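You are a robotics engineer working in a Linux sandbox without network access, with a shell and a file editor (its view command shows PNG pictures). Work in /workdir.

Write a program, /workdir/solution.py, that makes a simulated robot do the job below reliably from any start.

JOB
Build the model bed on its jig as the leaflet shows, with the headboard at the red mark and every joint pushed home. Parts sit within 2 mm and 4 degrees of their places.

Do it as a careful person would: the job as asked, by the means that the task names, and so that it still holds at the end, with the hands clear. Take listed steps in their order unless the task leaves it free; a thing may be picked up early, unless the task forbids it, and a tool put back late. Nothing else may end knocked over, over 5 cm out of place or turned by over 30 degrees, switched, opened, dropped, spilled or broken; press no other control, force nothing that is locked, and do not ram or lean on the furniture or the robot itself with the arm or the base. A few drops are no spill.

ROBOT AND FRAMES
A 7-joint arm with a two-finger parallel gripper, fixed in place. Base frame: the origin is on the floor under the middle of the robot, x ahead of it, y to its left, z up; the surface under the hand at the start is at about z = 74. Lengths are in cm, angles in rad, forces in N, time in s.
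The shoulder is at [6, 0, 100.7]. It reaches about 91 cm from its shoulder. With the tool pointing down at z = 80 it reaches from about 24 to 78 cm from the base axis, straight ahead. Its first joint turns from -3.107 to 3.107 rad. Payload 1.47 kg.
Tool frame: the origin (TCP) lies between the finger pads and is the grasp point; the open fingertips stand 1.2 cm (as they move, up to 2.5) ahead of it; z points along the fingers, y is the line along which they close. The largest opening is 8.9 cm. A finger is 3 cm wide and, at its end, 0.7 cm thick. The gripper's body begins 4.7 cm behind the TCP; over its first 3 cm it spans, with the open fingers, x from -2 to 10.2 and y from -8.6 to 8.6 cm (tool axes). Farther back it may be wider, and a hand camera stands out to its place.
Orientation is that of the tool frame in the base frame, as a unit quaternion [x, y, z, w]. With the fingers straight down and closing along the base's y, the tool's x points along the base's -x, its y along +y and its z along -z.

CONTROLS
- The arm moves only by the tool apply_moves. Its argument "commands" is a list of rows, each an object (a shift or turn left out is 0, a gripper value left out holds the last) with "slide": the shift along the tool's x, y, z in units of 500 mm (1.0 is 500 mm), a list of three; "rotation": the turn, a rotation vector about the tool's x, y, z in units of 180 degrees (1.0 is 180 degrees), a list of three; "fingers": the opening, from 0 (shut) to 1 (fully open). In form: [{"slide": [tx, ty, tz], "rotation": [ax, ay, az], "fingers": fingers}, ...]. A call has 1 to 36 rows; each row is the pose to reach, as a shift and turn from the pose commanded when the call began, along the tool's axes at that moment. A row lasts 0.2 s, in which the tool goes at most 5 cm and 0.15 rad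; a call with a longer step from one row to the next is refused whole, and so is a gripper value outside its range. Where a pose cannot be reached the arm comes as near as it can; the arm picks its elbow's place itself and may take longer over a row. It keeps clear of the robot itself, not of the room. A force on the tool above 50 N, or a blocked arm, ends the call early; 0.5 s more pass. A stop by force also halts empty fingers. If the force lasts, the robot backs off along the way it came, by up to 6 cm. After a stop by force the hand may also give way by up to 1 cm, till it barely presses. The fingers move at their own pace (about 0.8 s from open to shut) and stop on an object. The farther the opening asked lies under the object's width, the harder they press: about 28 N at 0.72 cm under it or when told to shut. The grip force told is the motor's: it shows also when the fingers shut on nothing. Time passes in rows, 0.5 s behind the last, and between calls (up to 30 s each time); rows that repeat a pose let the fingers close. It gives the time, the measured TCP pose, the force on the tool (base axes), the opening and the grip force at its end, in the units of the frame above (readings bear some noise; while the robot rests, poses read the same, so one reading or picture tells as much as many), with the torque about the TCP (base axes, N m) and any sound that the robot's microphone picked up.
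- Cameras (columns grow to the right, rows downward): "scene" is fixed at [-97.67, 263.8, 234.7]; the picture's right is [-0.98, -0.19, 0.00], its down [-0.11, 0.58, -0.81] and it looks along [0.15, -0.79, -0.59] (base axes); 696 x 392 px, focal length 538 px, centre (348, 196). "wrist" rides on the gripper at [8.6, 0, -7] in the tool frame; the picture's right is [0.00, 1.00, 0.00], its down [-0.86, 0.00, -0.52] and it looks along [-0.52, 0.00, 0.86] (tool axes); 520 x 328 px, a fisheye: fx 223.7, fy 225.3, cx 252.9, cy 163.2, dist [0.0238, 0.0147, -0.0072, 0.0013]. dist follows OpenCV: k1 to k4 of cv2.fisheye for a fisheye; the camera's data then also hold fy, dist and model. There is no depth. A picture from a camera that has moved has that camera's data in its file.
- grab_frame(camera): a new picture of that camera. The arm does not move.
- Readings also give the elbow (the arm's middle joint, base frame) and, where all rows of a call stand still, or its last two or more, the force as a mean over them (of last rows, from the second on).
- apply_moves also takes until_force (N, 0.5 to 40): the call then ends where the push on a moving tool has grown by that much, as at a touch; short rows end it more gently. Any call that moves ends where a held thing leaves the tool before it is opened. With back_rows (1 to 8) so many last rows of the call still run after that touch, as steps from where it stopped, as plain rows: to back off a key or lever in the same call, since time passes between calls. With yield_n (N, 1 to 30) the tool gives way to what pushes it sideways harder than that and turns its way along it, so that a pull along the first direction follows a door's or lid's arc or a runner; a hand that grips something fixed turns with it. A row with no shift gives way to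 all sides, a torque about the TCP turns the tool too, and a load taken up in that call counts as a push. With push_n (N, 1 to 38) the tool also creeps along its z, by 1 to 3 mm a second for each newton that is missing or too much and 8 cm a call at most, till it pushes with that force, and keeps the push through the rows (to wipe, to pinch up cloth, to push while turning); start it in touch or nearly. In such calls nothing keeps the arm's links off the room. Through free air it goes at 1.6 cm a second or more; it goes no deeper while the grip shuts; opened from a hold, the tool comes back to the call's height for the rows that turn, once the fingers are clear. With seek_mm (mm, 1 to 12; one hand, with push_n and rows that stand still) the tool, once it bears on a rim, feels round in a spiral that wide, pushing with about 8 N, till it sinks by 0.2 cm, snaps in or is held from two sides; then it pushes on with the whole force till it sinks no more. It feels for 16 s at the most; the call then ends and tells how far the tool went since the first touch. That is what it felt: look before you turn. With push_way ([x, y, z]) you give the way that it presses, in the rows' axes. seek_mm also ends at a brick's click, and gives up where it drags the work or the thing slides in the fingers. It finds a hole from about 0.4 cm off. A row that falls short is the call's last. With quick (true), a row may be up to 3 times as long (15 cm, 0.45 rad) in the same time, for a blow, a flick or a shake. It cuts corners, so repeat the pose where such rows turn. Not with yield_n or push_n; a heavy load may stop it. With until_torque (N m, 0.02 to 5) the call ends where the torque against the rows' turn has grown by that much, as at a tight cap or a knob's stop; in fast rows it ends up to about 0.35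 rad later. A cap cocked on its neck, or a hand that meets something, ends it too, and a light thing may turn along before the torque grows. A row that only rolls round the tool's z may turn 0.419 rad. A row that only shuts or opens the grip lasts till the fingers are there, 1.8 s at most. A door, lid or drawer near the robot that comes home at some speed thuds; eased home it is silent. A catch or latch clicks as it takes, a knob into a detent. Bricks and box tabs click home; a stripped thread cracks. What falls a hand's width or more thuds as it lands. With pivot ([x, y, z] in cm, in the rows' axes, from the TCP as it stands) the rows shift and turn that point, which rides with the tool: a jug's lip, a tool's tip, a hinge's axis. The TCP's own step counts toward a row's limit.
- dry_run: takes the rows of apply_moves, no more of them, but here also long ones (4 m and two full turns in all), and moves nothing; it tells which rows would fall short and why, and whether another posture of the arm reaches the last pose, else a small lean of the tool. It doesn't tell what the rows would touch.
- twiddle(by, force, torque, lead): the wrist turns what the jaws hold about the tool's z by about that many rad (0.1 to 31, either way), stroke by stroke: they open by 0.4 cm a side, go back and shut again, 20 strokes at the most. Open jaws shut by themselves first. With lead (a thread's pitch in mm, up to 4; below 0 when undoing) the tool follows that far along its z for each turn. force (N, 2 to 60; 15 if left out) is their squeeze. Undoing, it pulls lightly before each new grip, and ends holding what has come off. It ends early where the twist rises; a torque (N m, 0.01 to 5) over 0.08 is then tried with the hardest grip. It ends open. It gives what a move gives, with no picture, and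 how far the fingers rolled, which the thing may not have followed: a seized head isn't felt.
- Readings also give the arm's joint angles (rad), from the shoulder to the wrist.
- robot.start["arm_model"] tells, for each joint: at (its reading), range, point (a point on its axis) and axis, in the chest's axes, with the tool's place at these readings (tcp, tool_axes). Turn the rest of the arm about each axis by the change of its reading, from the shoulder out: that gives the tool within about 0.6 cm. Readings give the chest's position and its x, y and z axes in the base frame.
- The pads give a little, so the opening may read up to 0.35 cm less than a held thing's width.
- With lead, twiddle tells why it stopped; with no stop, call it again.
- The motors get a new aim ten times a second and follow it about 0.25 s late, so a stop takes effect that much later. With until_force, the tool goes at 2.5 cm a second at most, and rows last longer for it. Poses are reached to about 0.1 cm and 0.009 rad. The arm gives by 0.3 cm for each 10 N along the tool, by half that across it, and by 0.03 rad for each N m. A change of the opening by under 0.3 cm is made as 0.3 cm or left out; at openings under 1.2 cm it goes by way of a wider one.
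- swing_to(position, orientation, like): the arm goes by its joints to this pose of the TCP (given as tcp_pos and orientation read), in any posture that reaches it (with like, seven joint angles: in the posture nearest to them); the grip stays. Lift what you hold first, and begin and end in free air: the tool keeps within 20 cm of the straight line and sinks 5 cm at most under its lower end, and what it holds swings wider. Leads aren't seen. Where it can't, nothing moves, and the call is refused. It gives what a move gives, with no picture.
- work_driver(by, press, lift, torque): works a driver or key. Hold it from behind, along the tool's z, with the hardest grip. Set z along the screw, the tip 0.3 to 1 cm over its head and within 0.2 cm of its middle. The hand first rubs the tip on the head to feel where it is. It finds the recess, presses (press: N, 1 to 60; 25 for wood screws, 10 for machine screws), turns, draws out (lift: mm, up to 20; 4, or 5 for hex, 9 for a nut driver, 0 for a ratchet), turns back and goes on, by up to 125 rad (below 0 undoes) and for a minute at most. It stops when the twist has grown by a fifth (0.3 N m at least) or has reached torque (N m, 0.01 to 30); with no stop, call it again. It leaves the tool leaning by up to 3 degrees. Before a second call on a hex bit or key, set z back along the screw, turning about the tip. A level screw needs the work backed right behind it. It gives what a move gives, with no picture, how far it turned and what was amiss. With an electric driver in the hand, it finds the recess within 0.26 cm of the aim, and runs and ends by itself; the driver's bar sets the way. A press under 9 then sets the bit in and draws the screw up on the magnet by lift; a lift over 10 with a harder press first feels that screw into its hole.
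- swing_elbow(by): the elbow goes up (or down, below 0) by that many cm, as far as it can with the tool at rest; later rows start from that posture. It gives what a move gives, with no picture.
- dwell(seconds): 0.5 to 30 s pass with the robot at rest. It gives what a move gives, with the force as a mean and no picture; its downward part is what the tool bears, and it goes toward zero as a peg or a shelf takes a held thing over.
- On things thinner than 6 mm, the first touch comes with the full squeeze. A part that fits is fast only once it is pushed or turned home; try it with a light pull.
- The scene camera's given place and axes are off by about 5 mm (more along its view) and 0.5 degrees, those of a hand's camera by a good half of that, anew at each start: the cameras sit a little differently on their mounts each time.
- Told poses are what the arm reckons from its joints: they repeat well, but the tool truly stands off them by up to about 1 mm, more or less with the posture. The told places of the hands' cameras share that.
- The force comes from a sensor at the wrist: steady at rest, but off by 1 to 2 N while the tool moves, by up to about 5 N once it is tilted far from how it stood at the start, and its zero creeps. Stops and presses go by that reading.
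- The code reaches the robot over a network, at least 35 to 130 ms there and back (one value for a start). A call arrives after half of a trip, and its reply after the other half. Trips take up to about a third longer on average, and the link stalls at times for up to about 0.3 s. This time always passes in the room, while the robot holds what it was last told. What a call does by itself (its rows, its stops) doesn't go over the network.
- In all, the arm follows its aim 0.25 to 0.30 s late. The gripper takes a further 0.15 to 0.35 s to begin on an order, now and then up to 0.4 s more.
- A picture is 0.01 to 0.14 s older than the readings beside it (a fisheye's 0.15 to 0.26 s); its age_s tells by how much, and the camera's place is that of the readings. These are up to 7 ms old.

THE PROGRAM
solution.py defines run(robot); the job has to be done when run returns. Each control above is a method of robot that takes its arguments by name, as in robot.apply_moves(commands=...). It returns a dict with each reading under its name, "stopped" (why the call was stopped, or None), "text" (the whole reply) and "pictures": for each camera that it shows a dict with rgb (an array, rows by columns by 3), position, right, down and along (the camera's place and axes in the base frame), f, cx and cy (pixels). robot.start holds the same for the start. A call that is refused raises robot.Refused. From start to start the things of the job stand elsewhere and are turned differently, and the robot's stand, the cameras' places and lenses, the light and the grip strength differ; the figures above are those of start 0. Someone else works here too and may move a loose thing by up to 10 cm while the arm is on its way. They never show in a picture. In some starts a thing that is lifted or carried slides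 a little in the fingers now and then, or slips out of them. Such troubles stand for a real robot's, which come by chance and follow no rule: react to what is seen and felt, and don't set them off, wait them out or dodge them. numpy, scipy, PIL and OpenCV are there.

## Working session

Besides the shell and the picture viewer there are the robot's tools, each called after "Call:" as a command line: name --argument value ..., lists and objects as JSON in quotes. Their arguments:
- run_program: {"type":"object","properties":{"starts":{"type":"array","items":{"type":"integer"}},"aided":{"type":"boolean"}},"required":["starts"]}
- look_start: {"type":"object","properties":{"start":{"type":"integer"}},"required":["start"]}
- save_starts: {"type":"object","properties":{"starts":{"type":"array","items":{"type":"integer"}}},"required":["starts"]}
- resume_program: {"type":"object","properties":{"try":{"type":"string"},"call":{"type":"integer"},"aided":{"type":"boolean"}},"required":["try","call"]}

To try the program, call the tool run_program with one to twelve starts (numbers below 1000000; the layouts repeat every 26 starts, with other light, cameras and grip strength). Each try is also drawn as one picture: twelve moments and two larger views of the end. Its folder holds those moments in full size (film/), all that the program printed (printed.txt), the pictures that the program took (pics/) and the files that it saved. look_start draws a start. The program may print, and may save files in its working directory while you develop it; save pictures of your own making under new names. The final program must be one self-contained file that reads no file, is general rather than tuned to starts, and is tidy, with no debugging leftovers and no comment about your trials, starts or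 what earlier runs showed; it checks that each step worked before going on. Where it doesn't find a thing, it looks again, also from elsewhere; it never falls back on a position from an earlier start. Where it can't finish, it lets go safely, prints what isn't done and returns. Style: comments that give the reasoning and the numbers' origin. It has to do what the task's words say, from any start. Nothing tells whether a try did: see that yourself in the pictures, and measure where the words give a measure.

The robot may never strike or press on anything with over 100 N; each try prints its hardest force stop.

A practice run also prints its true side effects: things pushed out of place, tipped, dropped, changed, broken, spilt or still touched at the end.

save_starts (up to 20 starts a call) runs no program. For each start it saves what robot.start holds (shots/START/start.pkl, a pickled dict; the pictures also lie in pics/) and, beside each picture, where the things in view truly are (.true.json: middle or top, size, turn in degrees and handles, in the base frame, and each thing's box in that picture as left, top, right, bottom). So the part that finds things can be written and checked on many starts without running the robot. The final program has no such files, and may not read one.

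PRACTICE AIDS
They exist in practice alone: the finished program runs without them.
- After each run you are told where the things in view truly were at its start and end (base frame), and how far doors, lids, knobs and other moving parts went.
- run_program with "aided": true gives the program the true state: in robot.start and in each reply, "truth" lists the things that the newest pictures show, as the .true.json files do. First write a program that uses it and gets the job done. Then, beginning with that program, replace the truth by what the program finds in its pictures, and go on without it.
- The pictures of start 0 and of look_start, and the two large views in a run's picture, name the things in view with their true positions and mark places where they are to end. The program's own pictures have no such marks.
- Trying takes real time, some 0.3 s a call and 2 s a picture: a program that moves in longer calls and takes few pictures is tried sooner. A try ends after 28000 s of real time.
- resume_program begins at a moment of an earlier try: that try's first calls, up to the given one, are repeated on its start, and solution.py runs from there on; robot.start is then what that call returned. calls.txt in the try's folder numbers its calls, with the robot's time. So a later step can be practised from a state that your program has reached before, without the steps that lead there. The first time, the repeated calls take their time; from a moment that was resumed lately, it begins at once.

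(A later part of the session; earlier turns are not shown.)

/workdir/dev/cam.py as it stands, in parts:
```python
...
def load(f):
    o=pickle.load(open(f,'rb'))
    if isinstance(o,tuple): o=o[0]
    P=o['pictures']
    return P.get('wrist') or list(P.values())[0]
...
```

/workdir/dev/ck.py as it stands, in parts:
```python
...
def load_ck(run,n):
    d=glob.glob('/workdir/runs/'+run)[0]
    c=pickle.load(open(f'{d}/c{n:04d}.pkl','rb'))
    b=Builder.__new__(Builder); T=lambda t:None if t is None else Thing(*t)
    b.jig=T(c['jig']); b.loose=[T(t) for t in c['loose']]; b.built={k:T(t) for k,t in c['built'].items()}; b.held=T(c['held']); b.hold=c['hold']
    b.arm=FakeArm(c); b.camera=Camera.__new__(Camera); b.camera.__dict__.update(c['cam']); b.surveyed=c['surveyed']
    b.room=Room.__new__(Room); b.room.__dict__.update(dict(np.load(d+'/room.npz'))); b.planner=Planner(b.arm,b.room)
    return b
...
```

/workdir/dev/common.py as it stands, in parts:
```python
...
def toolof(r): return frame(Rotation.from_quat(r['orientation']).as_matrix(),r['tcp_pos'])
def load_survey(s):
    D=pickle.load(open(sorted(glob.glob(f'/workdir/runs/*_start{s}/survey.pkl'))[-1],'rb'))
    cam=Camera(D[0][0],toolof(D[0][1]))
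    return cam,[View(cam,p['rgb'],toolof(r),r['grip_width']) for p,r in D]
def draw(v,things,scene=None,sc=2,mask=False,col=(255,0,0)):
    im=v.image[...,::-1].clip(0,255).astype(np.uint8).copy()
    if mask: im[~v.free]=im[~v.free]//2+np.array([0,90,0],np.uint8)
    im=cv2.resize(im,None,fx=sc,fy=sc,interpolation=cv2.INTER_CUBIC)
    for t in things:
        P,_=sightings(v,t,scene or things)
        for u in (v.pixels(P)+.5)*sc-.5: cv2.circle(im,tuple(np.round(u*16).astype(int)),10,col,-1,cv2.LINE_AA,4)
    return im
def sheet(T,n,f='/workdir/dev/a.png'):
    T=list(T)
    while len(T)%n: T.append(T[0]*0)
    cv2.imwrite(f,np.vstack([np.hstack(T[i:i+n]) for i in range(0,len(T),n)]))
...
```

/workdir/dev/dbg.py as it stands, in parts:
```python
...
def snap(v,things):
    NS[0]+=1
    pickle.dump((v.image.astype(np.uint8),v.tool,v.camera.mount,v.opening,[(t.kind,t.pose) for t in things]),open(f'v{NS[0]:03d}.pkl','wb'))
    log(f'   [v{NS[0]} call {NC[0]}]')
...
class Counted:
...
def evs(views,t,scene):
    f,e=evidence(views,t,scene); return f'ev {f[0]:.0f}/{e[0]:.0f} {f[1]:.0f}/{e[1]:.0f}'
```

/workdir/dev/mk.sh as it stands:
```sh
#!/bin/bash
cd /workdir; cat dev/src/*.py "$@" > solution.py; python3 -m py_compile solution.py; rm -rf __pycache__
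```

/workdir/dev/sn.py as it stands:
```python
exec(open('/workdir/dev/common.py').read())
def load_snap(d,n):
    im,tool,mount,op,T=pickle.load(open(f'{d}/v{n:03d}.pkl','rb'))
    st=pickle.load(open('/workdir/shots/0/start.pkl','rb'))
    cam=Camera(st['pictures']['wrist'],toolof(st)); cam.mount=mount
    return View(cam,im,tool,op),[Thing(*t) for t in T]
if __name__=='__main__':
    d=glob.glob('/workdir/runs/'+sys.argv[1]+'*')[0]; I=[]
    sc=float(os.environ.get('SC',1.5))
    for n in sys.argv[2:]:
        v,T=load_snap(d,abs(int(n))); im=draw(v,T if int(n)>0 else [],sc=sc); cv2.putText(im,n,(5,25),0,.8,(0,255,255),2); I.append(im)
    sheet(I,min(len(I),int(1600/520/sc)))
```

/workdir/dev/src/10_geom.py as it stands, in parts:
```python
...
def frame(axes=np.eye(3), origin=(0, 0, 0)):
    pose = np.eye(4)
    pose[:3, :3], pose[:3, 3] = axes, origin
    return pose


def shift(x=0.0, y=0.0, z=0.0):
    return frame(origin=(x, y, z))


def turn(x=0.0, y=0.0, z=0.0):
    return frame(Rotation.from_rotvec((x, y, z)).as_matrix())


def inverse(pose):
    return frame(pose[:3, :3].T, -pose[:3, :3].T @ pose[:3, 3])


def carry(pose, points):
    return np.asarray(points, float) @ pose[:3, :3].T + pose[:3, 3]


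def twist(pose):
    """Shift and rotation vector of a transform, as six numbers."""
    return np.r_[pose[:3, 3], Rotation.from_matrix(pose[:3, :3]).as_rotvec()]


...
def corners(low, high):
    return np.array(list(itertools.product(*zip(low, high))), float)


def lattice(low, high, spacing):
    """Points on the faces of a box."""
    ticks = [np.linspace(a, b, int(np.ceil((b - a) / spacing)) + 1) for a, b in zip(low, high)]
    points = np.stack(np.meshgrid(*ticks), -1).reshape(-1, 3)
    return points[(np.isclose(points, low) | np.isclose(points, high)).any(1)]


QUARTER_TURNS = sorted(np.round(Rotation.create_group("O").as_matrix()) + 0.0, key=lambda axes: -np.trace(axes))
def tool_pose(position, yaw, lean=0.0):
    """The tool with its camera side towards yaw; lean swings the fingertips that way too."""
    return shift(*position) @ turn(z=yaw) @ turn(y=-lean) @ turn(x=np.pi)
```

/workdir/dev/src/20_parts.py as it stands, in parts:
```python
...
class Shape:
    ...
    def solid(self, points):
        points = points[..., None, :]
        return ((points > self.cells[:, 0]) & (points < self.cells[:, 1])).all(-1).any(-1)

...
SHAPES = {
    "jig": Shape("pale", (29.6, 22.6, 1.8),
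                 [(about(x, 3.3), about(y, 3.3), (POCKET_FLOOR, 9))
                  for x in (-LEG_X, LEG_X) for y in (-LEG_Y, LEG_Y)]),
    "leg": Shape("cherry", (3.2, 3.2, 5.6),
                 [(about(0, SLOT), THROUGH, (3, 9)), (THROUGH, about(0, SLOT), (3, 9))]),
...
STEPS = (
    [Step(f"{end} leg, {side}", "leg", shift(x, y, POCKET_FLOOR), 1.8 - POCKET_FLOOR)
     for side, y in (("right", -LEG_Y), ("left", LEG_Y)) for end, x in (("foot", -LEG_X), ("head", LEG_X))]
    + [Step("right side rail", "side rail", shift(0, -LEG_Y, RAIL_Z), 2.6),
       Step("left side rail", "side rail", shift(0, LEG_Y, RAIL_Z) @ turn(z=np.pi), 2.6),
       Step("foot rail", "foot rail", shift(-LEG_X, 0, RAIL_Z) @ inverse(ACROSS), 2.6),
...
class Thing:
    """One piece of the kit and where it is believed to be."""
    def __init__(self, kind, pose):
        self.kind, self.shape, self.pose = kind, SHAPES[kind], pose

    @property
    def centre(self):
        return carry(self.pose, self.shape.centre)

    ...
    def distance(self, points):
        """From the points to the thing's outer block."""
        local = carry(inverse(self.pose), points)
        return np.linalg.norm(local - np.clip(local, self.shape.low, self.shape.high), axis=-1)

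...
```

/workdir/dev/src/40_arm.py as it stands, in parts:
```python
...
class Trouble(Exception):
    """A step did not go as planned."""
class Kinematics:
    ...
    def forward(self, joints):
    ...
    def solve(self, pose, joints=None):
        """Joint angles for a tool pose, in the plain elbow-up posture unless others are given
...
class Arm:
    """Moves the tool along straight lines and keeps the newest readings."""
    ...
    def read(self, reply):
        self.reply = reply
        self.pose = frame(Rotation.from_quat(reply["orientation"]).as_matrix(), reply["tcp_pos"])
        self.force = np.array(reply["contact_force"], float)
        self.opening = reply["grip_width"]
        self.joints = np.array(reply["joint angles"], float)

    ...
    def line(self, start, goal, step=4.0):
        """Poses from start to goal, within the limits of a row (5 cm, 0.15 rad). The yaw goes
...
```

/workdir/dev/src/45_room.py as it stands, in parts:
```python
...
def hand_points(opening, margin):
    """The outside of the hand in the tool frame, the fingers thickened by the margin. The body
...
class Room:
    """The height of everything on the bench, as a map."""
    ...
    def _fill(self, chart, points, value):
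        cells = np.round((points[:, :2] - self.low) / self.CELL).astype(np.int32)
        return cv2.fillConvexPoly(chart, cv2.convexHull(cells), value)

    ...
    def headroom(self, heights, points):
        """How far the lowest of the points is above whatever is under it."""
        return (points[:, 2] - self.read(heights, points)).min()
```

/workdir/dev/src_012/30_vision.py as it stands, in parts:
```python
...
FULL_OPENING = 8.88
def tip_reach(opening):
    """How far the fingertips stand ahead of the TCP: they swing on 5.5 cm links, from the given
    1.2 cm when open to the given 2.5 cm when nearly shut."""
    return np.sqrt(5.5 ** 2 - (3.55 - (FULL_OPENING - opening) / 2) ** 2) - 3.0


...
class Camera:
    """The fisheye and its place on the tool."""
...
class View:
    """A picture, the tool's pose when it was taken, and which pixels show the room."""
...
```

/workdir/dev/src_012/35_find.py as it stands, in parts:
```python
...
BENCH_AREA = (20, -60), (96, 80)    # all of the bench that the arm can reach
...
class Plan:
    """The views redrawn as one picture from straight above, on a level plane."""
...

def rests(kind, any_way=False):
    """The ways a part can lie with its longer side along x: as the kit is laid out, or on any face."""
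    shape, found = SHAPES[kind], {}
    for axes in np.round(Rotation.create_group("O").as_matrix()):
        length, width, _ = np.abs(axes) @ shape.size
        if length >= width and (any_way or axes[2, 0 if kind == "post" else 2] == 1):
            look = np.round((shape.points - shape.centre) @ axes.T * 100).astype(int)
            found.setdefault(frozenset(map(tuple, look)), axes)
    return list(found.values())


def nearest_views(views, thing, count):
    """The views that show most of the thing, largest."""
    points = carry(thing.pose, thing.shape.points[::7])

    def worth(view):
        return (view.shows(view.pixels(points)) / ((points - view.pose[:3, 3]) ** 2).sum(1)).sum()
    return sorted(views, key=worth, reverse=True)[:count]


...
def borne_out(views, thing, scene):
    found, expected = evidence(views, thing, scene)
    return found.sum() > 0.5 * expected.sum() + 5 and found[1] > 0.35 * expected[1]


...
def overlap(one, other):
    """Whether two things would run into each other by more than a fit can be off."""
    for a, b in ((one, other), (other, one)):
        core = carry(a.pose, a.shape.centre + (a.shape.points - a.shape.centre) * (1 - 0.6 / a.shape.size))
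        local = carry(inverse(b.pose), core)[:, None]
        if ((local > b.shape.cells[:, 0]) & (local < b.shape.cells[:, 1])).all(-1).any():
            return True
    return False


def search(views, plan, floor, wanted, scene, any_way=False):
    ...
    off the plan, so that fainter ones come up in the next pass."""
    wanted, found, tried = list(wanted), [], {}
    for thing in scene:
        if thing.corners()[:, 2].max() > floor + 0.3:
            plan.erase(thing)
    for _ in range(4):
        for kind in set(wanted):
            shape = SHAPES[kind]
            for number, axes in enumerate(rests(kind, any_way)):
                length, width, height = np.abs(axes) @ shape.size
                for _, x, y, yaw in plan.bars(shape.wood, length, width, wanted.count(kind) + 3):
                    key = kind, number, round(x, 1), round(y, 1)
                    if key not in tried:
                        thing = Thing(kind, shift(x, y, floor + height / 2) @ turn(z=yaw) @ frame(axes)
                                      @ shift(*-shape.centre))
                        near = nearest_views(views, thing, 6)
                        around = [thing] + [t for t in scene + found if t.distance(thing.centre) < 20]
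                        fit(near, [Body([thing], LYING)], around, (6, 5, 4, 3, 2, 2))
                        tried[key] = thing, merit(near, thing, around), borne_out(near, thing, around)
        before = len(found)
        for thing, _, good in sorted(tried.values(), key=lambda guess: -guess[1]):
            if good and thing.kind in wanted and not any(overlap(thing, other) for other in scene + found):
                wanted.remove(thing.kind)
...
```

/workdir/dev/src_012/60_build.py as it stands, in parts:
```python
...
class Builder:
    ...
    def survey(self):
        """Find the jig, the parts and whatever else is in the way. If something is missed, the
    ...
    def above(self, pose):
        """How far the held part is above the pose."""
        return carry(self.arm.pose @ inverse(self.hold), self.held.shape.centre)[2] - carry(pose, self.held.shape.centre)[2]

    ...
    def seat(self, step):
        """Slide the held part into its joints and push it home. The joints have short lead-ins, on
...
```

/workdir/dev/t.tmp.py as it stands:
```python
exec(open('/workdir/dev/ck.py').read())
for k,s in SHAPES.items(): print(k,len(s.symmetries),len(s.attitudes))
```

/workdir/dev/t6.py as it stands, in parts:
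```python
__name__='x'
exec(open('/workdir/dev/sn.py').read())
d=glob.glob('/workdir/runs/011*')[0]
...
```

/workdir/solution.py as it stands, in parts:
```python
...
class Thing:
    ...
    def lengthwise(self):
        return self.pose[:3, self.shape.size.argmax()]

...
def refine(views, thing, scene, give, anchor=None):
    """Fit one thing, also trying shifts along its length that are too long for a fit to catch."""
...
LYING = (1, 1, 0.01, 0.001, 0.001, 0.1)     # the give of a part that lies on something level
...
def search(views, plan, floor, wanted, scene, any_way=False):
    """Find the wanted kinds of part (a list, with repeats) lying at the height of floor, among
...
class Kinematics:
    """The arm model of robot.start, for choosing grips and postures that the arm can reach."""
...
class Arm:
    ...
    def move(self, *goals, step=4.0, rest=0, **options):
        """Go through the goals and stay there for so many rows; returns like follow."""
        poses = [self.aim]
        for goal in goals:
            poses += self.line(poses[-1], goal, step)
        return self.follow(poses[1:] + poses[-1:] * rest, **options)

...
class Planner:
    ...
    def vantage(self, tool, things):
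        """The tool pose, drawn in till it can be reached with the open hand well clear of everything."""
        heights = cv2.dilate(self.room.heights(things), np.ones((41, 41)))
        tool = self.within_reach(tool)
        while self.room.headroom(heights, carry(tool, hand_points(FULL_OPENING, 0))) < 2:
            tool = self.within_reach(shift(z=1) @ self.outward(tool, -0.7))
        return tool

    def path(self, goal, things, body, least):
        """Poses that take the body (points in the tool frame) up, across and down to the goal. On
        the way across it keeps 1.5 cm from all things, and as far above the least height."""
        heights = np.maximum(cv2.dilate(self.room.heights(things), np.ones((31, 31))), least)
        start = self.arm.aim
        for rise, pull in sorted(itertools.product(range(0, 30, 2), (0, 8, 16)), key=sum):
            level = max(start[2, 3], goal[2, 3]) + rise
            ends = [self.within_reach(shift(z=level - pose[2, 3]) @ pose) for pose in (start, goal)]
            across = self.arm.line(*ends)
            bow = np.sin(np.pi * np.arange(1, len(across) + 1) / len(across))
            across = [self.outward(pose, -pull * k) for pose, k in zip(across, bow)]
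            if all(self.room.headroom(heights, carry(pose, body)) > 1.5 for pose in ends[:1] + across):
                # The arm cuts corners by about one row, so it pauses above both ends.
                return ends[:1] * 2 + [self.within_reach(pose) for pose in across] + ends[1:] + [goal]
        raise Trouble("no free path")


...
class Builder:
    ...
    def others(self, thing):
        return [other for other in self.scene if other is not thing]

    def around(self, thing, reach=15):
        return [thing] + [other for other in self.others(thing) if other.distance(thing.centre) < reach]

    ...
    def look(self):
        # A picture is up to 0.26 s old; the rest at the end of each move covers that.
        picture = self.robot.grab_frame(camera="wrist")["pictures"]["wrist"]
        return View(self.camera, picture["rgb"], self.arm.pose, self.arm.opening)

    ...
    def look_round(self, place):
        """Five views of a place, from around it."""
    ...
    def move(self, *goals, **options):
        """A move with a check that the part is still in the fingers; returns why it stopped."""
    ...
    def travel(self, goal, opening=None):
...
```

```bash
cd /workdir && cat > dev/src/50_plan.py <<'EOF'
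# ----------------------------------------------------------------------------------------------
# Choosing grips and paths
# ----------------------------------------------------------------------------------------------

# part: the part's pose, turned by one of its symmetries. In that frame, take is the tool's pose
# before the fingers shut and hold its pose after. goal: the lay-by to go to, or None for the seat.
Grip = collections.namedtuple("Grip", "cost part take hold width opening goal")
LOOK_HEIGHT = 7.0       # from this far above its grip, the camera has a part's ends in view
WIDEST = 6.0            # leaves the fingers 1.4 cm a side
STOP_COST = 2.2         # a stop at a lay-by is about as bad as seating a part with a lean of 0.5 rad


@functools.lru_cache(None)
def grip_table(kind):
    """The grips tried on a part, as arrays in its frame: cost, tool pose, width, and the way that
    has to be up. Leaning the tool between the faces, or gripping off centre, brings far places
    within reach; leaning one way to take and the other way to put down turns a part over."""
    shape, rows = SHAPES[kind], []
    for axes in QUARTER_TURNS:
        block = frame(axes, shape.centre)       # x along the pads, y across them, z up
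        length, width, height = shape.extent(inverse(block))
        if width > WIDEST:
            continue
        spots = [x for x in np.arange(-9, 10) * 1.5 if x == 0 or abs(x) < length / 2 - 0.9]
        depths = {min(d, height - 0.2) for d in ((3.2, 2.2) if length < 4 else (2.0, 1.5, 1.1, 0.65))}
        # A slide along the pads shows only on an edge that runs across the top of the part.
        edges = carry(inverse(block), shape.points[np.abs(shape.tangents @ axes[:, 0]) < 0.5])
        marks = edges[edges[:, 2] > height / 2 - 0.01, 0]
        pads = np.stack(np.meshgrid(np.arange(-1.35, 1.5, 0.3), (0.05 - width / 2, width / 2 - 0.05),
                                    tip_reach(width) - np.arange(0.15, 3, 0.3)), -1)
        for lean in np.arange(-6, 8) * 0.15:
            tool = tool_pose((0, 0, 0), 0, lean) @ shift(z=-tip_reach(width))
            for along, depth in itertools.product(spots, depths):
                # The pads' lowest corner goes to the depth, and the middle of their hold on the spot.
                hold = block @ shift(along + 0.9 * np.sin(lean), 0, height / 2 - depth + 1.5 * abs(np.sin(lean))) @ tool
                area = shape.solid(carry(hold, pads)).sum((1, 2)).min() * 0.3 ** 2
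                # The picture ends 9.4 cm from an upright tool.
                blind = not ((marks > along - 1) & (marks < along + 9.4 + 8 * lean)).any()
                if area > 0.3:
                    cost = (along / 5) ** 2 + (max(depths) - depth) / 2 + 1.5 * blind + 0.2 / area
                    rows.append((cost, hold, width, axes[:, 2]))
    return [np.array(column) for column in zip(*rows)]


def turns_needed(shape, pose):
    """How many quarter turns between the fingers it takes to bring a part upright."""
    if max((pose @ symmetry)[2, 2] for symmetry in shape.symmetries) > 0.7:
        return 0
    up = np.abs(pose[2, :3]).argmax()
    return 1 if up < 2 and shape.size[1 - up] <= WIDEST else 2


class Planner:
    def __init__(self, arm, room, jig):
        self.arm, self.kinematics, self.room, self.jig = arm, arm.kinematics, room, jig

    def outward(self, pose, by):
        bearing = self.kinematics.bearing(pose[:3, 3])
        return shift(by * np.cos(bearing), by * np.sin(bearing)) @ pose

    def strain(self, tools, rise):
        """The cost of tool poses that are come at from so far above. Upright is best: the push
        then runs along the fingers. So are a wrist near its middle and an arm not quite stretched."""
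        spare = np.minimum(self.kinematics.spare(tools), self.kinematics.spare(shift(z=rise) @ tools))
        tilt, swivel = np.arccos(-tools[..., 2, 2].clip(-1, 1)), np.abs(self.kinematics.swivel(tools))
        cost = 4 * tilt ** 2 + 0.03 * swivel ** 4 + 0.2 * np.maximum(0, 2.5 - spare) ** 2
        return np.where((spare < 0.3) | (tilt > 1.1) | (swivel > 2.6), np.inf, cost)

    def clear(self, heights, tool, opening, margin=0.15):
        return self.room.headroom(heights, carry(tool, hand_points(round(opening, 1), margin))) > 0.05

    def reachable(self, heights, tool):
        """Whether the arm gets there with its forearm, 5 cm thick each way, clear as well."""
        joints = self.kinematics.solve(tool)
        if joints is None:
            return False
        elbow, wrist = self.kinematics.forward(joints)[2][[3, 5]]
        forearm = np.linspace(elbow, wrist, 8)[:, None] + lattice((-5, -5, -5), (5, 5, 5), 1)
        return self.room.headroom(heights, forearm.reshape(-1, 3)) > 0

    def grips(self, thing, heights, goals, rise):
        """For each goal that allows one, the easiest grip that takes the thing there."""
        costs, holds, widths, ups = grip_table(thing.kind)
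        rows = np.flatnonzero(ups @ thing.pose[2, :3] > 0.6)
        # At a pinch the hand comes askew, and the fingers swing the part square as they shut.
        skews = np.repeat((0, -0.15, 0.15, -0.3, 0.3), len(rows))
        rows = np.tile(rows, 5)
        tools = thing.pose @ holds[rows]
        pads = tools[:, :3, 3] + 1.5 * tools[:, :3, 2]
        tools[:, :3, :3] = Rotation.from_euler("z", skews).as_matrix() @ tools[:, :3, :3]
        tools[:, :3, 3] = pads - 1.5 * tools[:, :3, 2]
        costs = costs[rows] + 30 * np.abs(skews) + self.strain(tools, LOOK_HEIGHT)
        for failed in thing.failed_grips:
            costs += 2 * (np.abs(tools - failed)[:, :3, 3].max(1) < 1.2)

        @functools.lru_cache(None)
        def play(k):
            """The most that the fingers can open beyond the part, or 0 if they have no room."""
            most = 0
            for spare in np.array((0.5, 0.9, 1.6)) + 5 * abs(skews[k]):
                opening = round(widths[rows[k]] + spare, 1)
                if (not self.clear(heights, tools[k], opening)
                        or thing.distance(carry(tools[k], hand_points(opening, 0))).min() < 0.15):
                    break
                most = spare
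            return most if most and self.reachable(heights, tools[k]) else 0

        for goal in goals:
            ends = np.array([goal @ symmetry @ holds[rows] for symmetry in thing.shape.symmetries])
            totals, best = costs + self.strain(ends, rise), None
            for s, k in np.argwhere(totals < np.inf)[totals[totals < np.inf].argsort()]:
                if best and best.cost <= totals[s, k]:
                    break
                width = widths[rows[k]]
                if not (play(k) and self.clear(heights, ends[s, k], width + 0.6)):
                    continue
                cost = totals[s, k] + 0.15 / play(k) ** 2
                if (not best or cost < best.cost) and self.reachable(heights, ends[s, k]):
                    symmetry = thing.shape.symmetries[s]
                    part = thing.pose @ inverse(symmetry)
                    best = Grip(cost, part, inverse(part) @ tools[k], symmetry @ holds[rows[k]],
                                width, width + play(k), goal)
            if best:
                yield best

    def lay_bys(self, shape, heights, most_turns):
        """Free places near the jig to put a part down, those farthest from everything first."""
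        free = (heights <= self.room.bench) & self.room.used
        space = cv2.distanceTransform(free.astype(np.uint8), cv2.DIST_L2, 3) * self.room.CELL
        spots = np.array([(x, y, 0) for x in range(-26, 9, 2) for y in range(-28, 29, 2)]) + self.jig.centre
        places = []
        for attitude, yaw in itertools.product(shape.attitudes, (0, np.pi / 4)):
            if turns_needed(shape, attitude) == most_turns:
                extent = shape.extent(attitude)
                pose = turn(z=yaw) @ attitude
                outline = carry(turn(z=yaw), lattice(-extent / 2 * (1, 1, 0), extent / 2 * (1, 1, 0), 1.5))
                room = self.room.read(space, (spots[:, None] + outline).reshape(-1, 3)).reshape(len(spots), -1).min(1)
                while room.max() > 1.5:
                    x, y, _ = spots[room.argmax()]
                    places.append((room.max(), shift(x, y, self.room.bench + extent[2] / 2) @ pose))
                    room[np.hypot(*(spots[:, :2] - (x, y)).T) < 10] = 0
        return [pose for _, pose in sorted(places, key=lambda place: -place[0])]

    def first_grip(self, thing, heights, step, most_stops=3):
        """The first grip of the easiest way to the step's seat, with the cost of the whole way.
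        A part that is far off, or lies the wrong way up, is put down and taken again on the way."""
        best = next(self.grips(thing, heights, [self.jig.pose @ step.seat], step.entry + 2), None)
        best = best and best._replace(goal=None)
        for stops in range(1, most_stops + 1):
            if best and best.cost < STOP_COST * stops:
                break
            ways = []
            # The last of three stops is upright and the one before on end; the first only brings it near.
            for grip in self.grips(thing, heights, self.lay_bys(thing.shape, heights, stops - 1)[:32], 2):
                onward = self.first_grip(Thing(thing.kind, grip.goal), heights, step, stops - 1)
                if onward:
                    ways.append(grip._replace(cost=STOP_COST + grip.cost / 4 + onward.cost))
                if len(ways) == 8 // stops:
                    break
            best = min(ways + [best] * bool(best), key=lambda way: way.cost, default=None)
        return best

    def within_reach(self, pose):
        for _ in range(60):
            if self.kinematics.spare(pose) > 0.3:
                break
            pose = self.outward(pose, -0.5)
        return pose

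    def vantage(self, tool, things):
        """The tool pose, drawn in till it can be reached with the open hand well clear of everything."""
        heights = cv2.dilate(self.room.heights(things), np.ones((41, 41)))
        tool = self.within_reach(tool)
        while self.room.headroom(heights, carry(tool, hand_points(FULL_OPENING, 0))) < 2:
            tool = self.within_reach(shift(z=1) @ self.outward(tool, -0.7))
        return tool

    def path(self, goal, things, body, least):
        """Poses that take the body (points in the tool frame) up, across and down to the goal. On
        the way across it keeps 1.5 cm from all things, and as far above the least height."""
        heights = np.maximum(cv2.dilate(self.room.heights(things), np.ones((31, 31))), least)
        start = self.arm.aim
        for rise, pull in sorted(itertools.product(range(0, 40, 2), (0, 8, 16)), key=sum):
            level = max(start[2, 3], goal[2, 3]) + rise
            ends = [self.within_reach(shift(z=level - pose[2, 3]) @ pose) for pose in (start, goal)]
            across = self.arm.line(*ends)
            bow = np.sin(np.pi * np.arange(1, len(across) + 1) / len(across))
            across = [self.outward(pose, -pull * k) for pose, k in zip(across, bow)]
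            if all(self.room.headroom(heights, carry(pose, body)) > 1.5 for pose in ends[:1] + across):
                # The arm cuts corners by about one row, so it pauses above both ends.
                return ends[:1] * 2 + [self.within_reach(pose) for pose in across] + ends[1:] + [goal]
        raise Trouble("no free path")


EOF
python3 - <<'EOF'
def sub(f,a,b,n=1):
    s=open(f).read(); assert s.count(a)>=1,(f,a); open(f,'w').write(s.replace(a,b) if n==0 else s.replace(a,b,n))
sub('/workdir/dev/src/20_parts.py','''        self.kind, self.shape, self.pose = kind, SHAPES[kind], pose
''','''        self.kind, self.shape, self.pose = kind, SHAPES[kind], pose
        self.failed_grips = []
''')
f='/workdir/dev/src/35_find.py'
s=open(f).read(); a=s.index('def rests'); b=s.index('def nearest_views')
s=s[:a]+'''def rests(kind, any_way=False):
    """The ways a part can lie with its longer side along x: as the kit is laid out, or on any face."""
    shape = SHAPES[kind]
    return [attitude for attitude in shape.attitudes if shape.extent(attitude)[0] >= shape.extent(attitude)[1]
            and (any_way or (abs(attitude[2, 0]) if kind == "post" else attitude[2, 2]) == 1)]


'''+s[b:]
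open(f,'w').write(s)
sub(f,'''            for number, axes in enumerate(rests(kind, any_way)):
                length, width, height = np.abs(axes) @ shape.size
''','''            for number, attitude in enumerate(rests(kind, any_way)):
                length, width, height = shape.extent(attitude)
''')
sub(f,'''turn(z=yaw) @ frame(axes)
                                      @ shift(*-shape.centre))''','''turn(z=yaw) @ attitude)''')
sub(f,'''        local = carry(inverse(b.pose), core)[:, None]
        if ((local > b.shape.cells[:, 0]) & (local < b.shape.cells[:, 1])).all(-1).any():''','''        if b.shape.solid(carry(inverse(b.pose), core)).any():''')
sub(f,'''found[1] > 0.35 * expected[1]''','''found[1] >= 0.35 * expected[1] - 1''')
sub('/workdir/dev/ck.py','Planner(b.arm,b.room)','Planner(b.arm,b.room,b.jig)')
EOF
cat dev/t4.py; cat dev/t.py | head -30
```

```text
exec(open('/workdir/dev/common.py').read())
class R: pass
for s in map(int,sys.argv[1:]):
    cam,V=load_survey(s)
    F=[Thing(*k) for k in pickle.load(open(f'/workdir/dev/found{s}.pkl','rb'))]
    r=R(); r.start=pickle.load(open(f'/workdir/shots/{s}/start.pkl','rb'))
    arm=Arm(r); P=Planner(arm,Room(Plan(V,*BENCH_AREA,74),F[0],F[1:]))
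    out=[];t=time.time();loose=F[1:]
    for st in STEPS:
        seat=F[0].pose@st.seat
        C=[(P.grip(th,[f for f in F if f is not th],seat,st.entry),th) for th in loose if th.kind==st.kind]
        g,th=min(C,key=lambda c:c[0].cost if c[0] else 99)
        if g is None or g.cost>2.5:
            O=[f for f in F if f is not th]
            pl,g1=P.detour(th,O,F[0],seat,st.entry)
            if pl is None: out.append(st.kind+':NONE'+str(th.centre[:2].round()))
            else: out.append(f"{st.kind[:4]}:{'-' if g is None else round(g.cost,1)}>{g1.cost:.1f}+{P.grip(Thing(th.kind,pl),O,seat,st.entry).cost:.1f}@{pl[0,3]:.0f},{pl[1,3]:.0f}")
        th.pose=seat;loose.remove(th)
    print(s,round(time.time()-t),' | '.join(out))
exec(open('/workdir/dev/common.py').read())
KIT=[q.kind for q in STEPS]
def truth(s):
    T=[]
    for c in ('scene','wrist'):
        T+=json.load(open(f'/workdir/shots/{s}/pics/000_{c}.true.json'))['things']
    return T
for s in map(int,sys.argv[1:]):
    cam,V=load_survey(s)
    t=time.time()
    jig=find_jig(V,74)
    fit(V,[Body([jig],(1,1,.5,.001,.001,.1))],[jig],(12,10,8,6,5,4,3,3,2),calibrate=True)
    bench=jig.pose[2,3]
    print('start',s,'jig',twist(jig.pose),twist(inverse(cam.told)@cam.mount),round(time.time()-t,1))
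    P=Plan(V,*BENCH_AREA,bench+.9)
    F=search(V,P,bench,[q.kind for q in STEPS],[jig])
    print(len(F),round(time.time()-t,1),'missing',[k for k in set(KIT) if KIT.count(k)>sum(f.kind==k for f in F)])
    E=[]
    for q in truth(s):
        c=[f for f in F if f.kind==NM[q['name']]]
        f=min(c,key=lambda f:np.linalg.norm(f.centre-q['centre'])) if c else None
        if f is None or np.linalg.norm(f.centre-q['centre'])>.5: print('  BAD',q['name'],q['centre'],None if f is None else f.centre);continue
        if 'rail' in f.kind and abs(wrap(twist(f.pose)[5]-np.radians(q['yaw'])))>.1: print('  yaw',f.kind,np.degrees(twist(f.pose)[5]).round(),q['yaw'])
        E.append(f.centre-q['centre'])
    print('  err',np.mean(E,0),np.std(E,0))
    pickle.dump([(f.kind,f.pose) for f in [jig]+F],open(f'/workdir/dev/found{s}.pkl','wb'))
```

```bash
cd /workdir && python3 - <<'EOF'
f='dev/common.py'; s=open(f).read(); a=s.index('def load_survey'); b=s.index('def draw')
s=s[:a]+'''def load_survey(s,run='*'):
    D=pickle.load(open(sorted(glob.glob(f'/workdir/runs/{run}_start{s}/survey.pkl'))[-1],'rb'))
    if isinstance(D[0][0],dict):
        cam=Camera(D[0][0],toolof(D[0][1]))
        return cam,[View(cam,p['rgb'],toolof(r),r['grip_width']) for p,r in D]
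    d=sorted(glob.glob(f'/workdir/runs/{run}_start{s}/survey.pkl'))[-1][:-11]
    c=pickle.load(open(sorted(glob.glob(d+'/c0*.pkl'))[0],'rb'))
    cam=Camera.__new__(Camera); cam.__dict__.update(c['cam'])
    return cam,[View(cam,im,tool,8.88) for im,tool in D]
'''+s[b:]
open(f,'w').write(s)
f='dev/sn.py'; s=open(f).read()
s=s.replace("""    st=pickle.load(open('/workdir/shots/0/start.pkl','rb'))
    cam=Camera(st['pictures']['wrist'],toolof(st)); cam.mount=mount
""","""    c=pickle.load(open(sorted(glob.glob(d+'/c0*.pkl'))[0],'rb'))
    cam=Camera.__new__(Camera); cam.__dict__.update(c['cam']); cam.mount=mount
""")
open(f,'w').write(s)
EOF
cat > dev/t4.py <<'EOF'
exec(open('/workdir/dev/common.py').read())
class R: pass
def setup(s):
    F=[Thing(*k) for k in pickle.load(open(f'/workdir/dev/found{s}.pkl','rb'))]
    r=R(); r.start=pickle.load(open(f'/workdir/shots/{s}/start.pkl','rb'))
    if not os.path.exists(f'/workdir/dev/room{s}.npz'):
        cam,V=load_survey(s,'009')
        np.savez_compressed(f'/workdir/dev/room{s}.npz',**Room(Plan(V,*BENCH_AREA,74),F[0],F[1:]).__dict__)
    room=Room.__new__(Room); room.__dict__.update(dict(np.load(f'/workdir/dev/room{s}.npz')))
    return F,Planner(Arm(r),room,F[0])
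def desc(g):
    tool=g.part@g.take; sk=np.linalg.norm(twist(inverse(g.take)@g.hold)[3:])
    return f"tilt{np.arccos(-tool[2,2].clip(-1,1)):.2f} sk{sk:.2f} play{g.opening-g.width:.1f}"
if __name__=='__main__':
  for s in map(int,sys.argv[1:]):
    F,P=setup(s)
    out=[];t=time.time();loose=F[1:]
    for st in STEPS:
        seat=F[0].pose@st.seat
        C=[(P.first_grip(th,P.room.heights([f for f in F if f is not th]),st,0),th) for th in loose if th.kind==st.kind]
        g,th=min(C,key=lambda c:c[0].cost if c[0] else 99)
        g=P.first_grip(th,P.room.heights([f for f in F if f is not th]),st)
        if g is None: out.append(st.kind+':NONE'+str(th.centre[:2].round()))
        elif g.cost>1.5 or g.opening-g.width<.8: out.append(f"{st.kind[:9]}:{g.cost:.1f} {desc(g)}"+('' if g.goal is None else f"@{g.goal[0,3]:.0f},{g.goal[1,3]:.0f}"))
        th.pose=seat;loose.remove(th)
    print(s,round(time.time()-t),' | '.join(out),flush=True)
EOF
python3 dev/t4.py 0 1 2 3 4 > /tmp/a.txt 2>&1 & python3 dev/t4.py 5 6 7 8 9 > /tmp/b.txt 2>&1; wait; cat /tmp/a.txt /tmp/b.txt
```

```text
0 5 foot rail:2.6 tilt0.15 sk0.00 play0.9@46,14 | slat:3.7 tilt0.60 sk0.00 play0.5@62,-6 | post:3.8 tilt0.60 sk0.00 play1.6@66,-10 | post:3.6 tilt0.75 sk0.00 play1.6@56,-10 | cherry pl:1.5 tilt0.30 sk0.00 play1.6 | cap:2.6 tilt0.45 sk0.00 play1.6
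1 1 head rail:1.7 tilt0.15 sk0.00 play0.9 | slat:3.9 tilt0.60 sk0.00 play0.9@55,-10 | post:3.6 tilt0.75 sk0.00 play1.6@49,-10 | post:3.6 tilt0.75 sk0.00 play1.6@49,-10
2 1 slat:3.6 tilt0.60 sk0.00 play0.9@66,-10 | post:3.7 tilt0.90 sk0.00 play1.6@56,-16 | post:3.6 tilt0.75 sk0.00 play1.6@56,-16 | cap:1.9 tilt0.45 sk0.00 play1.6
3 1 slat:3.9 tilt0.75 sk0.00 play1.6@56,-4 | post:3.8 tilt0.60 sk0.00 play1.6@68,-10 | post:3.6 tilt0.90 sk0.00 play1.6@56,-10 | cap:3.3 tilt0.60 sk0.00 play1.6@54,46
4 2 side rail:1.5 tilt0.00 sk0.00 play1.6 | slat:NONE[57. 66.] | post:3.7 tilt0.60 sk0.00 play1.6@56,-5 | post:3.6 tilt0.75 sk0.00 play1.6@46,-5
5 24 side rail:1.6 tilt0.15 sk0.00 play1.6 | slat:2.9 tilt0.45 sk0.00 play1.6 | slat:5.0 tilt0.75 sk0.15 play2.4@67,-17 | post:3.8 tilt0.60 sk0.00 play1.6@73,-21 | post:3.7 tilt0.90 sk0.00 play1.6@63,-21 | cap:1.9 tilt0.45 sk0.00 play1.6
6 1 slat:NONE[59. 66.] | post:3.7 tilt0.60 sk0.00 play1.6@56,-5 | post:3.6 tilt0.75 sk0.00 play1.6@46,-5 | cap:2.0 tilt0.45 sk0.00 play1.6
7 1 slat:NONE[68. 56.] | post:3.7 tilt0.60 sk0.00 play1.6@66,-15 | post:3.6 tilt0.75 sk0.00 play1.6@56,-15
8 2 head rail:2.5 tilt0.00 sk0.00 play1.6@46,16 | slat:3.6 tilt0.30 sk0.00 play0.5@56,-20 | post:3.7 tilt0.60 sk0.00 play1.6@54,-26 | post:3.6 tilt0.75 sk0.00 play1.6@56,-26
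9 1 post:3.7 tilt0.60 sk0.00 play1.6@49,-26 | post:3.6 tilt0.75 sk0.00 play1.6@49,-26
```

```bash
cd /workdir && cat > dev/t.tmp.py <<'EOF'
exec(open('/workdir/dev/t4.py').read().split("if __name__")[0])
I=[]
for s in (4,6,7,5):
    F,P=setup(s)
    th=max([f for f in F if f.kind=='slat'],key=lambda f:f.centre[1]); H=P.room.heights([f for f in F if f is not th])
    print(s,twist(th.pose))
    im=cv2.applyColorMap(((H-74)*25).clip(0,255).astype(np.uint8),cv2.COLORMAP_JET)
    P.room._fill(im,th.corners(),(255,255,255)); I.append(cv2.resize(im[800:1400,:760][::-1],None,fx=.7,fy=.7))
    costs,holds,widths,ups=grip_table('slat'); rows=np.flatnonzero(ups@th.pose[2,:3]>.6)
    for sk in (0,-.15,.15,-.3,.3):
        tools=th.pose@holds[rows]; pads=tools[:,:3,3]+1.5*tools[:,:3,2]
        tools[:,:3,:3]=turn(z=sk)[:3,:3]@tools[:,:3,:3]; tools[:,:3,3]=pads-1.5*tools[:,:3,2]
        st=P.strain(tools,7); ok=np.flatnonzero(st<np.inf)
        op=round(1.6+.5+5*abs(sk),1); c=[k for k in ok if P.clear(H,tools[k],op)]
        d=[k for k in c if th.distance(carry(tools[k],hand_points(op,0))).min()>=.15]
        print('  skew',sk,'maxspare',P.kinematics.spare(tools).max().round(1),'reach',len(ok),'clear',len(c),'self',len(d),'arm',sum(P.reachable(H,tools[k]) for k in d))
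        if len(ok) and not len(c):
            pts=carry(tools[ok[0]],hand_points(op,.15)); r=pts[:,2]-P.room.read(H,pts); print('     ',r.min(),hand_points(op,.15)[r.argmin()],pts[r.argmin()])
sheet(I,2)
EOF
python3 dev/t.tmp.py
```

```text
4 [57.391 66.369 74.113  0.    -0.    -0.117]
  skew 0 maxspare -1.7 reach 0 clear 0 self 0 arm 0
  skew -0.15 maxspare -4.5 reach 0 clear 0 self 0 arm 0
  skew 0.15 maxspare 1.2 reach 14 clear 0 self 0 arm 0
      -3.7877582565554917 [-1.65  -2.3    2.471] [49.526 69.546 74.212]
  skew -0.3 maxspare -6.8 reach 0 clear 0 self 0 arm 0
  skew 0.3 maxspare 3.7 reach 62 clear 0 self 0 arm 0
      -3.7103478588117724 [-1.65  -2.317  2.424] [48.64  69.378 74.29 ]
6 [58.83  66.462 74.002  0.    -0.    -0.068]
  skew 0 maxspare -1.0 reach 0 clear 0 self 0 arm 0
  skew -0.15 maxspare -3.8 reach 0 clear 0 self 0 arm 0
  skew 0.15 maxspare 1.8 reach 22 clear 0 self 0 arm 0
      -2.1686529274461464 [-1.283 -3.14   0.471] [49.388 69.971 75.831]
  skew -0.3 maxspare -6.4 reach 0 clear 0 self 0 arm 0
  skew 0.3 maxspare 4.1 reach 62 clear 0 self 0 arm 0
      -2.0429331945046414 [ 0.917 -2.818  2.024] [51.668 69.96  75.957]
7 [67.769 56.153 73.946  0.     0.    -0.066]
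  skew 0 maxspare 4.4 reach 64 clear 0 self 0 arm 0
      -1.7557778988852561 [-1.65  -2.908  0.098] [58.344 59.691 76.244]
  skew -0.15 maxspare 1.8 reach 26 clear 0 self 0 arm 0
      -2.924375821249285 [-1.65  -2.804  1.271] [59.375 59.711 75.076]
  skew 0.15 maxspare 6.7 reach 92 clear 0 self 0 arm 0
      -2.092292202499465 [-1.65  -3.14   0.471] [58.053 59.618 75.908]
  skew -0.3 maxspare -1.1 reach 0 clear 0 self 0 arm 0
  skew 0.3 maxspare 8.4 reach 92 clear 0 self 0 arm 0
      -2.5749081562309755 [ 1.283 -2.65   2.424] [61.144 59.59  75.425]
5 [71.945 51.104 74.037 -0.     0.    -2.989]
  skew 0 maxspare 10.0 reach 96 clear 54 self 54 arm 54
  skew -0.15 maxspare 8.4 reach 104 clear 33 self 33 arm 33
  skew 0.15 maxspare 11.0 reach 76 clear 53 self 53 arm 53
  skew -0.3 maxspare 6.2 reach 74 clear 2 self 2 arm 2
  skew 0.3 maxspare 11.4 reach 80 clear 56 self 56 arm 56
```

View /workdir/dev/a.png

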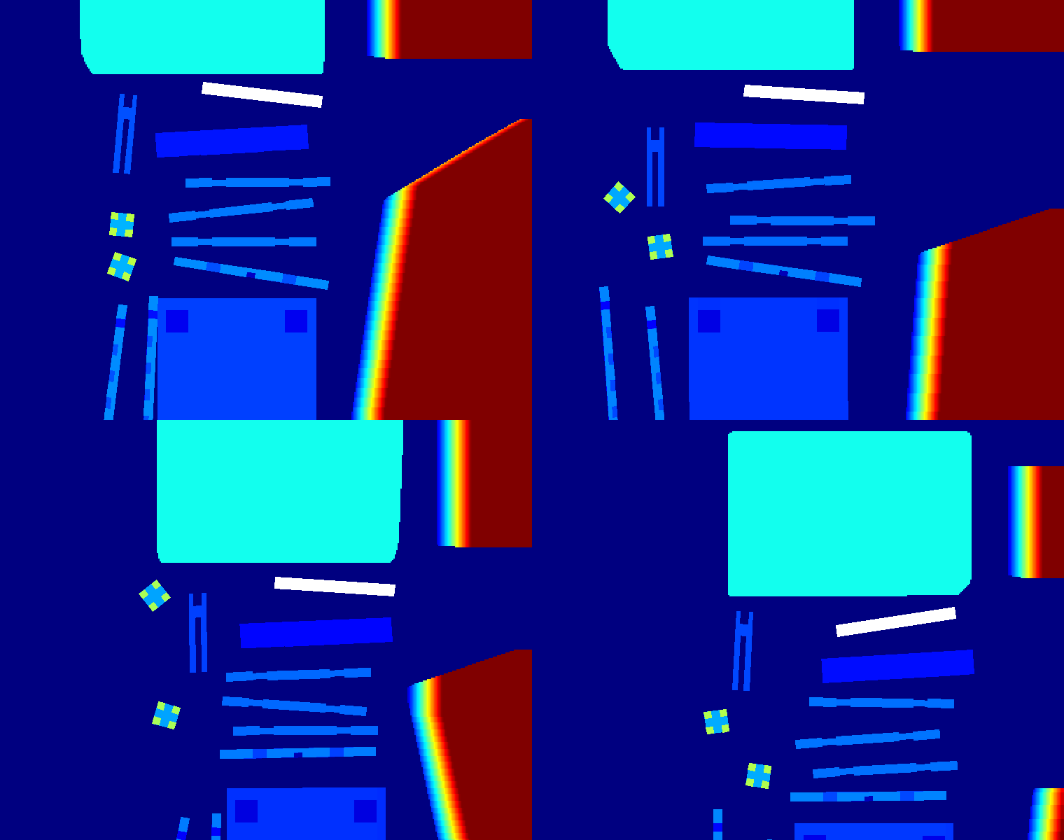

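```bash
cd /workdir && cat > dev/mkres.py <<'EOF'
# usage: mkres.py run call  -> dev/state.py with restore(robot)
import sys,base64,zlib,pickle,glob,numpy as np
d=glob.glob('/workdir/runs/'+sys.argv[1])[0]
c=pickle.load(open(f'{d}/c{int(sys.argv[2]):04d}.pkl','rb')); room=dict(np.load(d+'/room.npz'))
blob=base64.b64encode(zlib.compress(pickle.dumps((c,room)),9)).decode()
open('/workdir/dev/state.py','w').write(f'''
def restore(robot):
    import base64,zlib
    c,room=pickle.loads(zlib.decompress(base64.b64decode("{blob}")))
    b=Builder.__new__(Builder); T=lambda t:None if t is None else Thing(*t)
    b.robot=robot=Counted(robot); NC[0]={int(sys.argv[2])}
    b.jig=T(c['jig']); b.loose=[T(t) for t in c['loose']]; b.built={{k:T(t) for k,t in c['built'].items()}}; b.held=T(c['held']); b.hold=c['hold']
    b.width=c.get('width'); b.lost_at=c.get('lost_at')
    a=b.arm=Arm.__new__(Arm); a.robot=robot; a.kinematics=Kinematics.__new__(Kinematics); a.kinematics.__dict__.update(c['kin']); a.read(c['reply']); a.aim=c['aim']
    b.camera=Camera.__new__(Camera); b.camera.__dict__.update(c['cam']); b.surveyed=c['surveyed']
    b.room=Room.__new__(Room); b.room.__dict__.update(room); b.planner=Planner(b.arm,b.room,b.jig)
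    return b
''')
print(len(blob))
EOF
python3 dev/mkres.py 012_start4 37
cat > dev/x_drag.py <<'EOF'
def run(robot):
    b=restore(robot); arm=b.arm; P=b.planner
    th=max([f for f in b.loose if f.kind=='slat'],key=lambda f:f.centre[1])
    for along,d in ((-6,(-3,-1.5)),(-6,(-3,-1))):
        u=th.lengthwise*np.sign(th.lengthwise[0]); spot=th.centre+along*u; spot[2]=th.corners()[:,2].max()
        yaw=arm.kinematics.bearing(spot); lean=0.6
        tool=shift(*spot)@tool_pose((0,0,0),yaw,lean)@shift(x=1.5,z=-tip_reach(0))
        print('spare',arm.kinematics.spare(tool),P.clear(b.room.heights(b.others(th)),tool,0))
        b.travel(shift(z=7)@tool,0); v=b.look(); refine([v],th,b.around(th),LYING); snap(v,b.around(th)); print('before',twist(th.pose),evs([v],th,b.around(th)))
        arm.move(shift(z=0.8)@tool,rest=1); f0=arm.force
        why=arm.move(shift(z=-0.8)@tool,step=.25,rest=1,until_force=4); print(why and why[:20],arm.pose[:3,3]-tool[:3,3],arm.force-f0)
        arm.move(shift(z=-0.15)@arm.aim,rest=2); print('press',arm.pose[:3,3]-tool[:3,3],arm.force-f0)
        s=arm.aim
        for k in (.33,.66,1):
            why=arm.move(shift(d[0]*k,d[1]*k)@s,step=.5,rest=2); print('drag',why,arm.pose[:3,3]-tool[:3,3],arm.force-f0)
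        snap(b.look(),b.around(th))
        arm.move(shift(z=7)@arm.aim,rest=1); v=b.look(); th.pose=shift(*d)@th.pose
        V=[v]+b.look_round(th.centre); b.loose.remove(th)
        F=search(V,Plan(V,th.centre[:2]-20,th.centre[:2]+20,74.7),b.room.bench,['slat'],b.scene); th=F[0]; b.loose.append(th); print('after',twist(th.pose))
EOF
dev/mk.sh dev/dbg.py dev/state.py dev/x_drag.py; ls -la solution.py
```

```text
34672
-rw-r--r-- 1 agent agent 111090 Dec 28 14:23 solution.py
```

Call:
resume_program --try "012_start4" --call 37

```text
start 4: the program crashed; ended at 69 s after 11 calls; force stops 0; side effects: none; picture: runs/013_start4/film.png
truly, at the start (base frame, cm): model leg middle [37.3, 47.9, 76.8], turned 174.0 degrees; model leg middle [37.3, 41.9, 76.8], turned 162.0 degrees; model leg middle [32.6, 0.5, 76.8], turned -154.0 degrees; model leg middle [46.7, -14.5, 76.8], turned -161.0 degrees; long side rail middle [35.6, 22.4, 75.3], turned 83.0 degrees; long side rail middle [41.2, 23.5, 75.3], turned 87.0 degrees; foot rail middle [52.1, 2.9, 75.3], turned 0.0 degrees; notched head rail middle [55.8, 41.0, 75.3], turned 171.0 degrees; centre beam middle [51.0, -0.6, 74.7], turned 2.0 degrees; model slat middle [52.7, -5.5, 74.5], turned -2.0 degrees; model slat middle [63.6, -13.8, 74.5], turned -13.0 degrees; model slat middle [57.9, -22.4, 74.5], turned -1.0 degrees; model slat middle [54.6, -19.1, 74.5], turned 0.0 degrees; model slat middle [57.4, 66.5, 74.5], turned -6.0 degrees; forked post middle [37.8, 60.8, 75.0], turned -6.0 degrees; forked post middle [34.9, -11.5, 75.0], turned 7.0 degrees
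truly, at the end (base frame, cm): model leg middle [37.3, 47.9, 76.8], turned 174.0 degrees; model leg middle [37.3, 41.9, 76.8], turned 162.0 degrees; model leg middle [32.6, 0.5, 76.8], turned -154.0 degrees; long side rail middle [35.6, 22.4, 75.3], turned 83.0 degrees; long side rail middle [41.2, 23.5, 75.3], turned 87.0 degrees; foot rail middle [52.1, 2.9, 75.3], turned 0.0 degrees; notched head rail middle [55.8, 41.0, 75.3], turned 171.0 degrees; centre beam middle [51.0, -0.6, 74.7], turned 2.0 degrees; model slat middle [63.6, -13.8, 74.5], turned -13.0 degrees; model slat middle [57.9, -22.4, 74.5], turned -1.0 degrees; model slat middle [54.6, -19.1, 74.5], turned 0.0 degrees; model slat middle [50.4, 63.8, 74.5], turned -5.0 degrees; forked post middle [37.8, 60.8, 75.0], turned -6.0 degrees; forked post middle [34.9, -11.5, 75.0], turned 7.0 degrees; cherry plank middle [54.8, 45.4, 75.2], turned 0.0 degrees; dark plank middle [54.3, 50.0, 75.2], turned 6.0 degrees
spare 3.7642621709251003 False
before [57.528 66.355 73.931  0.002  0.001 -0.113] ev 114/133 7/12
None [-0.144  0.028 -0.839] [ 0.   0.3 -0.2]
press [-0.164  0.048 -0.899] [-0.2  0.1  1.3]
drag None [-1.134 -0.472 -0.889] [1.2 0.8 2.5]
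drag None [-2.084 -1.002 -0.899] [1.6 0.5 2.6]
drag None [-3.194 -1.472 -0.889] [0.7 1.  2.6]
Traceback (most recent call last):
  File "solution.py", line 1463, in run
    V=[v]+b.look_round(th.centre); b.loose.remove(th)
          ~~~~~~~~~~~~^^^^^^^^^^^
  File "solution.py", line 1153, in look_round
    yaw += self.arm.kinematics.bearing((x, y)) / 2
           ~~~~~~~~~~~~~~~~~~~~~~~~~~~^^^^^^^^
  File "solution.py", line 671, in bearing
    return np.arctan2(position[..., 1] - self.shoulder[1], position[..., 0] - self.shoulder[0])
                      ~~~~~~~~^^^^^^^^
TypeError: tuple indices must be integers or slices, not tuple
```

```bash
cd /workdir && cp runs/012_start4/c0037.pkl runs/013_start4/; python3 dev/sn.py 013_start4 1 2; cat runs/013_start4/calls.txt | tail -12; ls runs/013_start4/pics | tail
```

```text
37 48.8 s grab_frame
38 57.2 s apply_moves
39 57.3 s grab_frame
40 58.6 s apply_moves
41 60.8 s apply_moves
42 62.0 s apply_moves
43 63.6 s apply_moves
44 65.2 s apply_moves
45 66.9 s apply_moves
46 67.0 s grab_frame
47 68.4 s apply_moves
48 68.5 s grab_frame
045_wrist.json
045_wrist.png
048_wrist.json
048_wrist.png
056_wrist.json
056_wrist.png
058_wrist.json
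058_wrist.png
```

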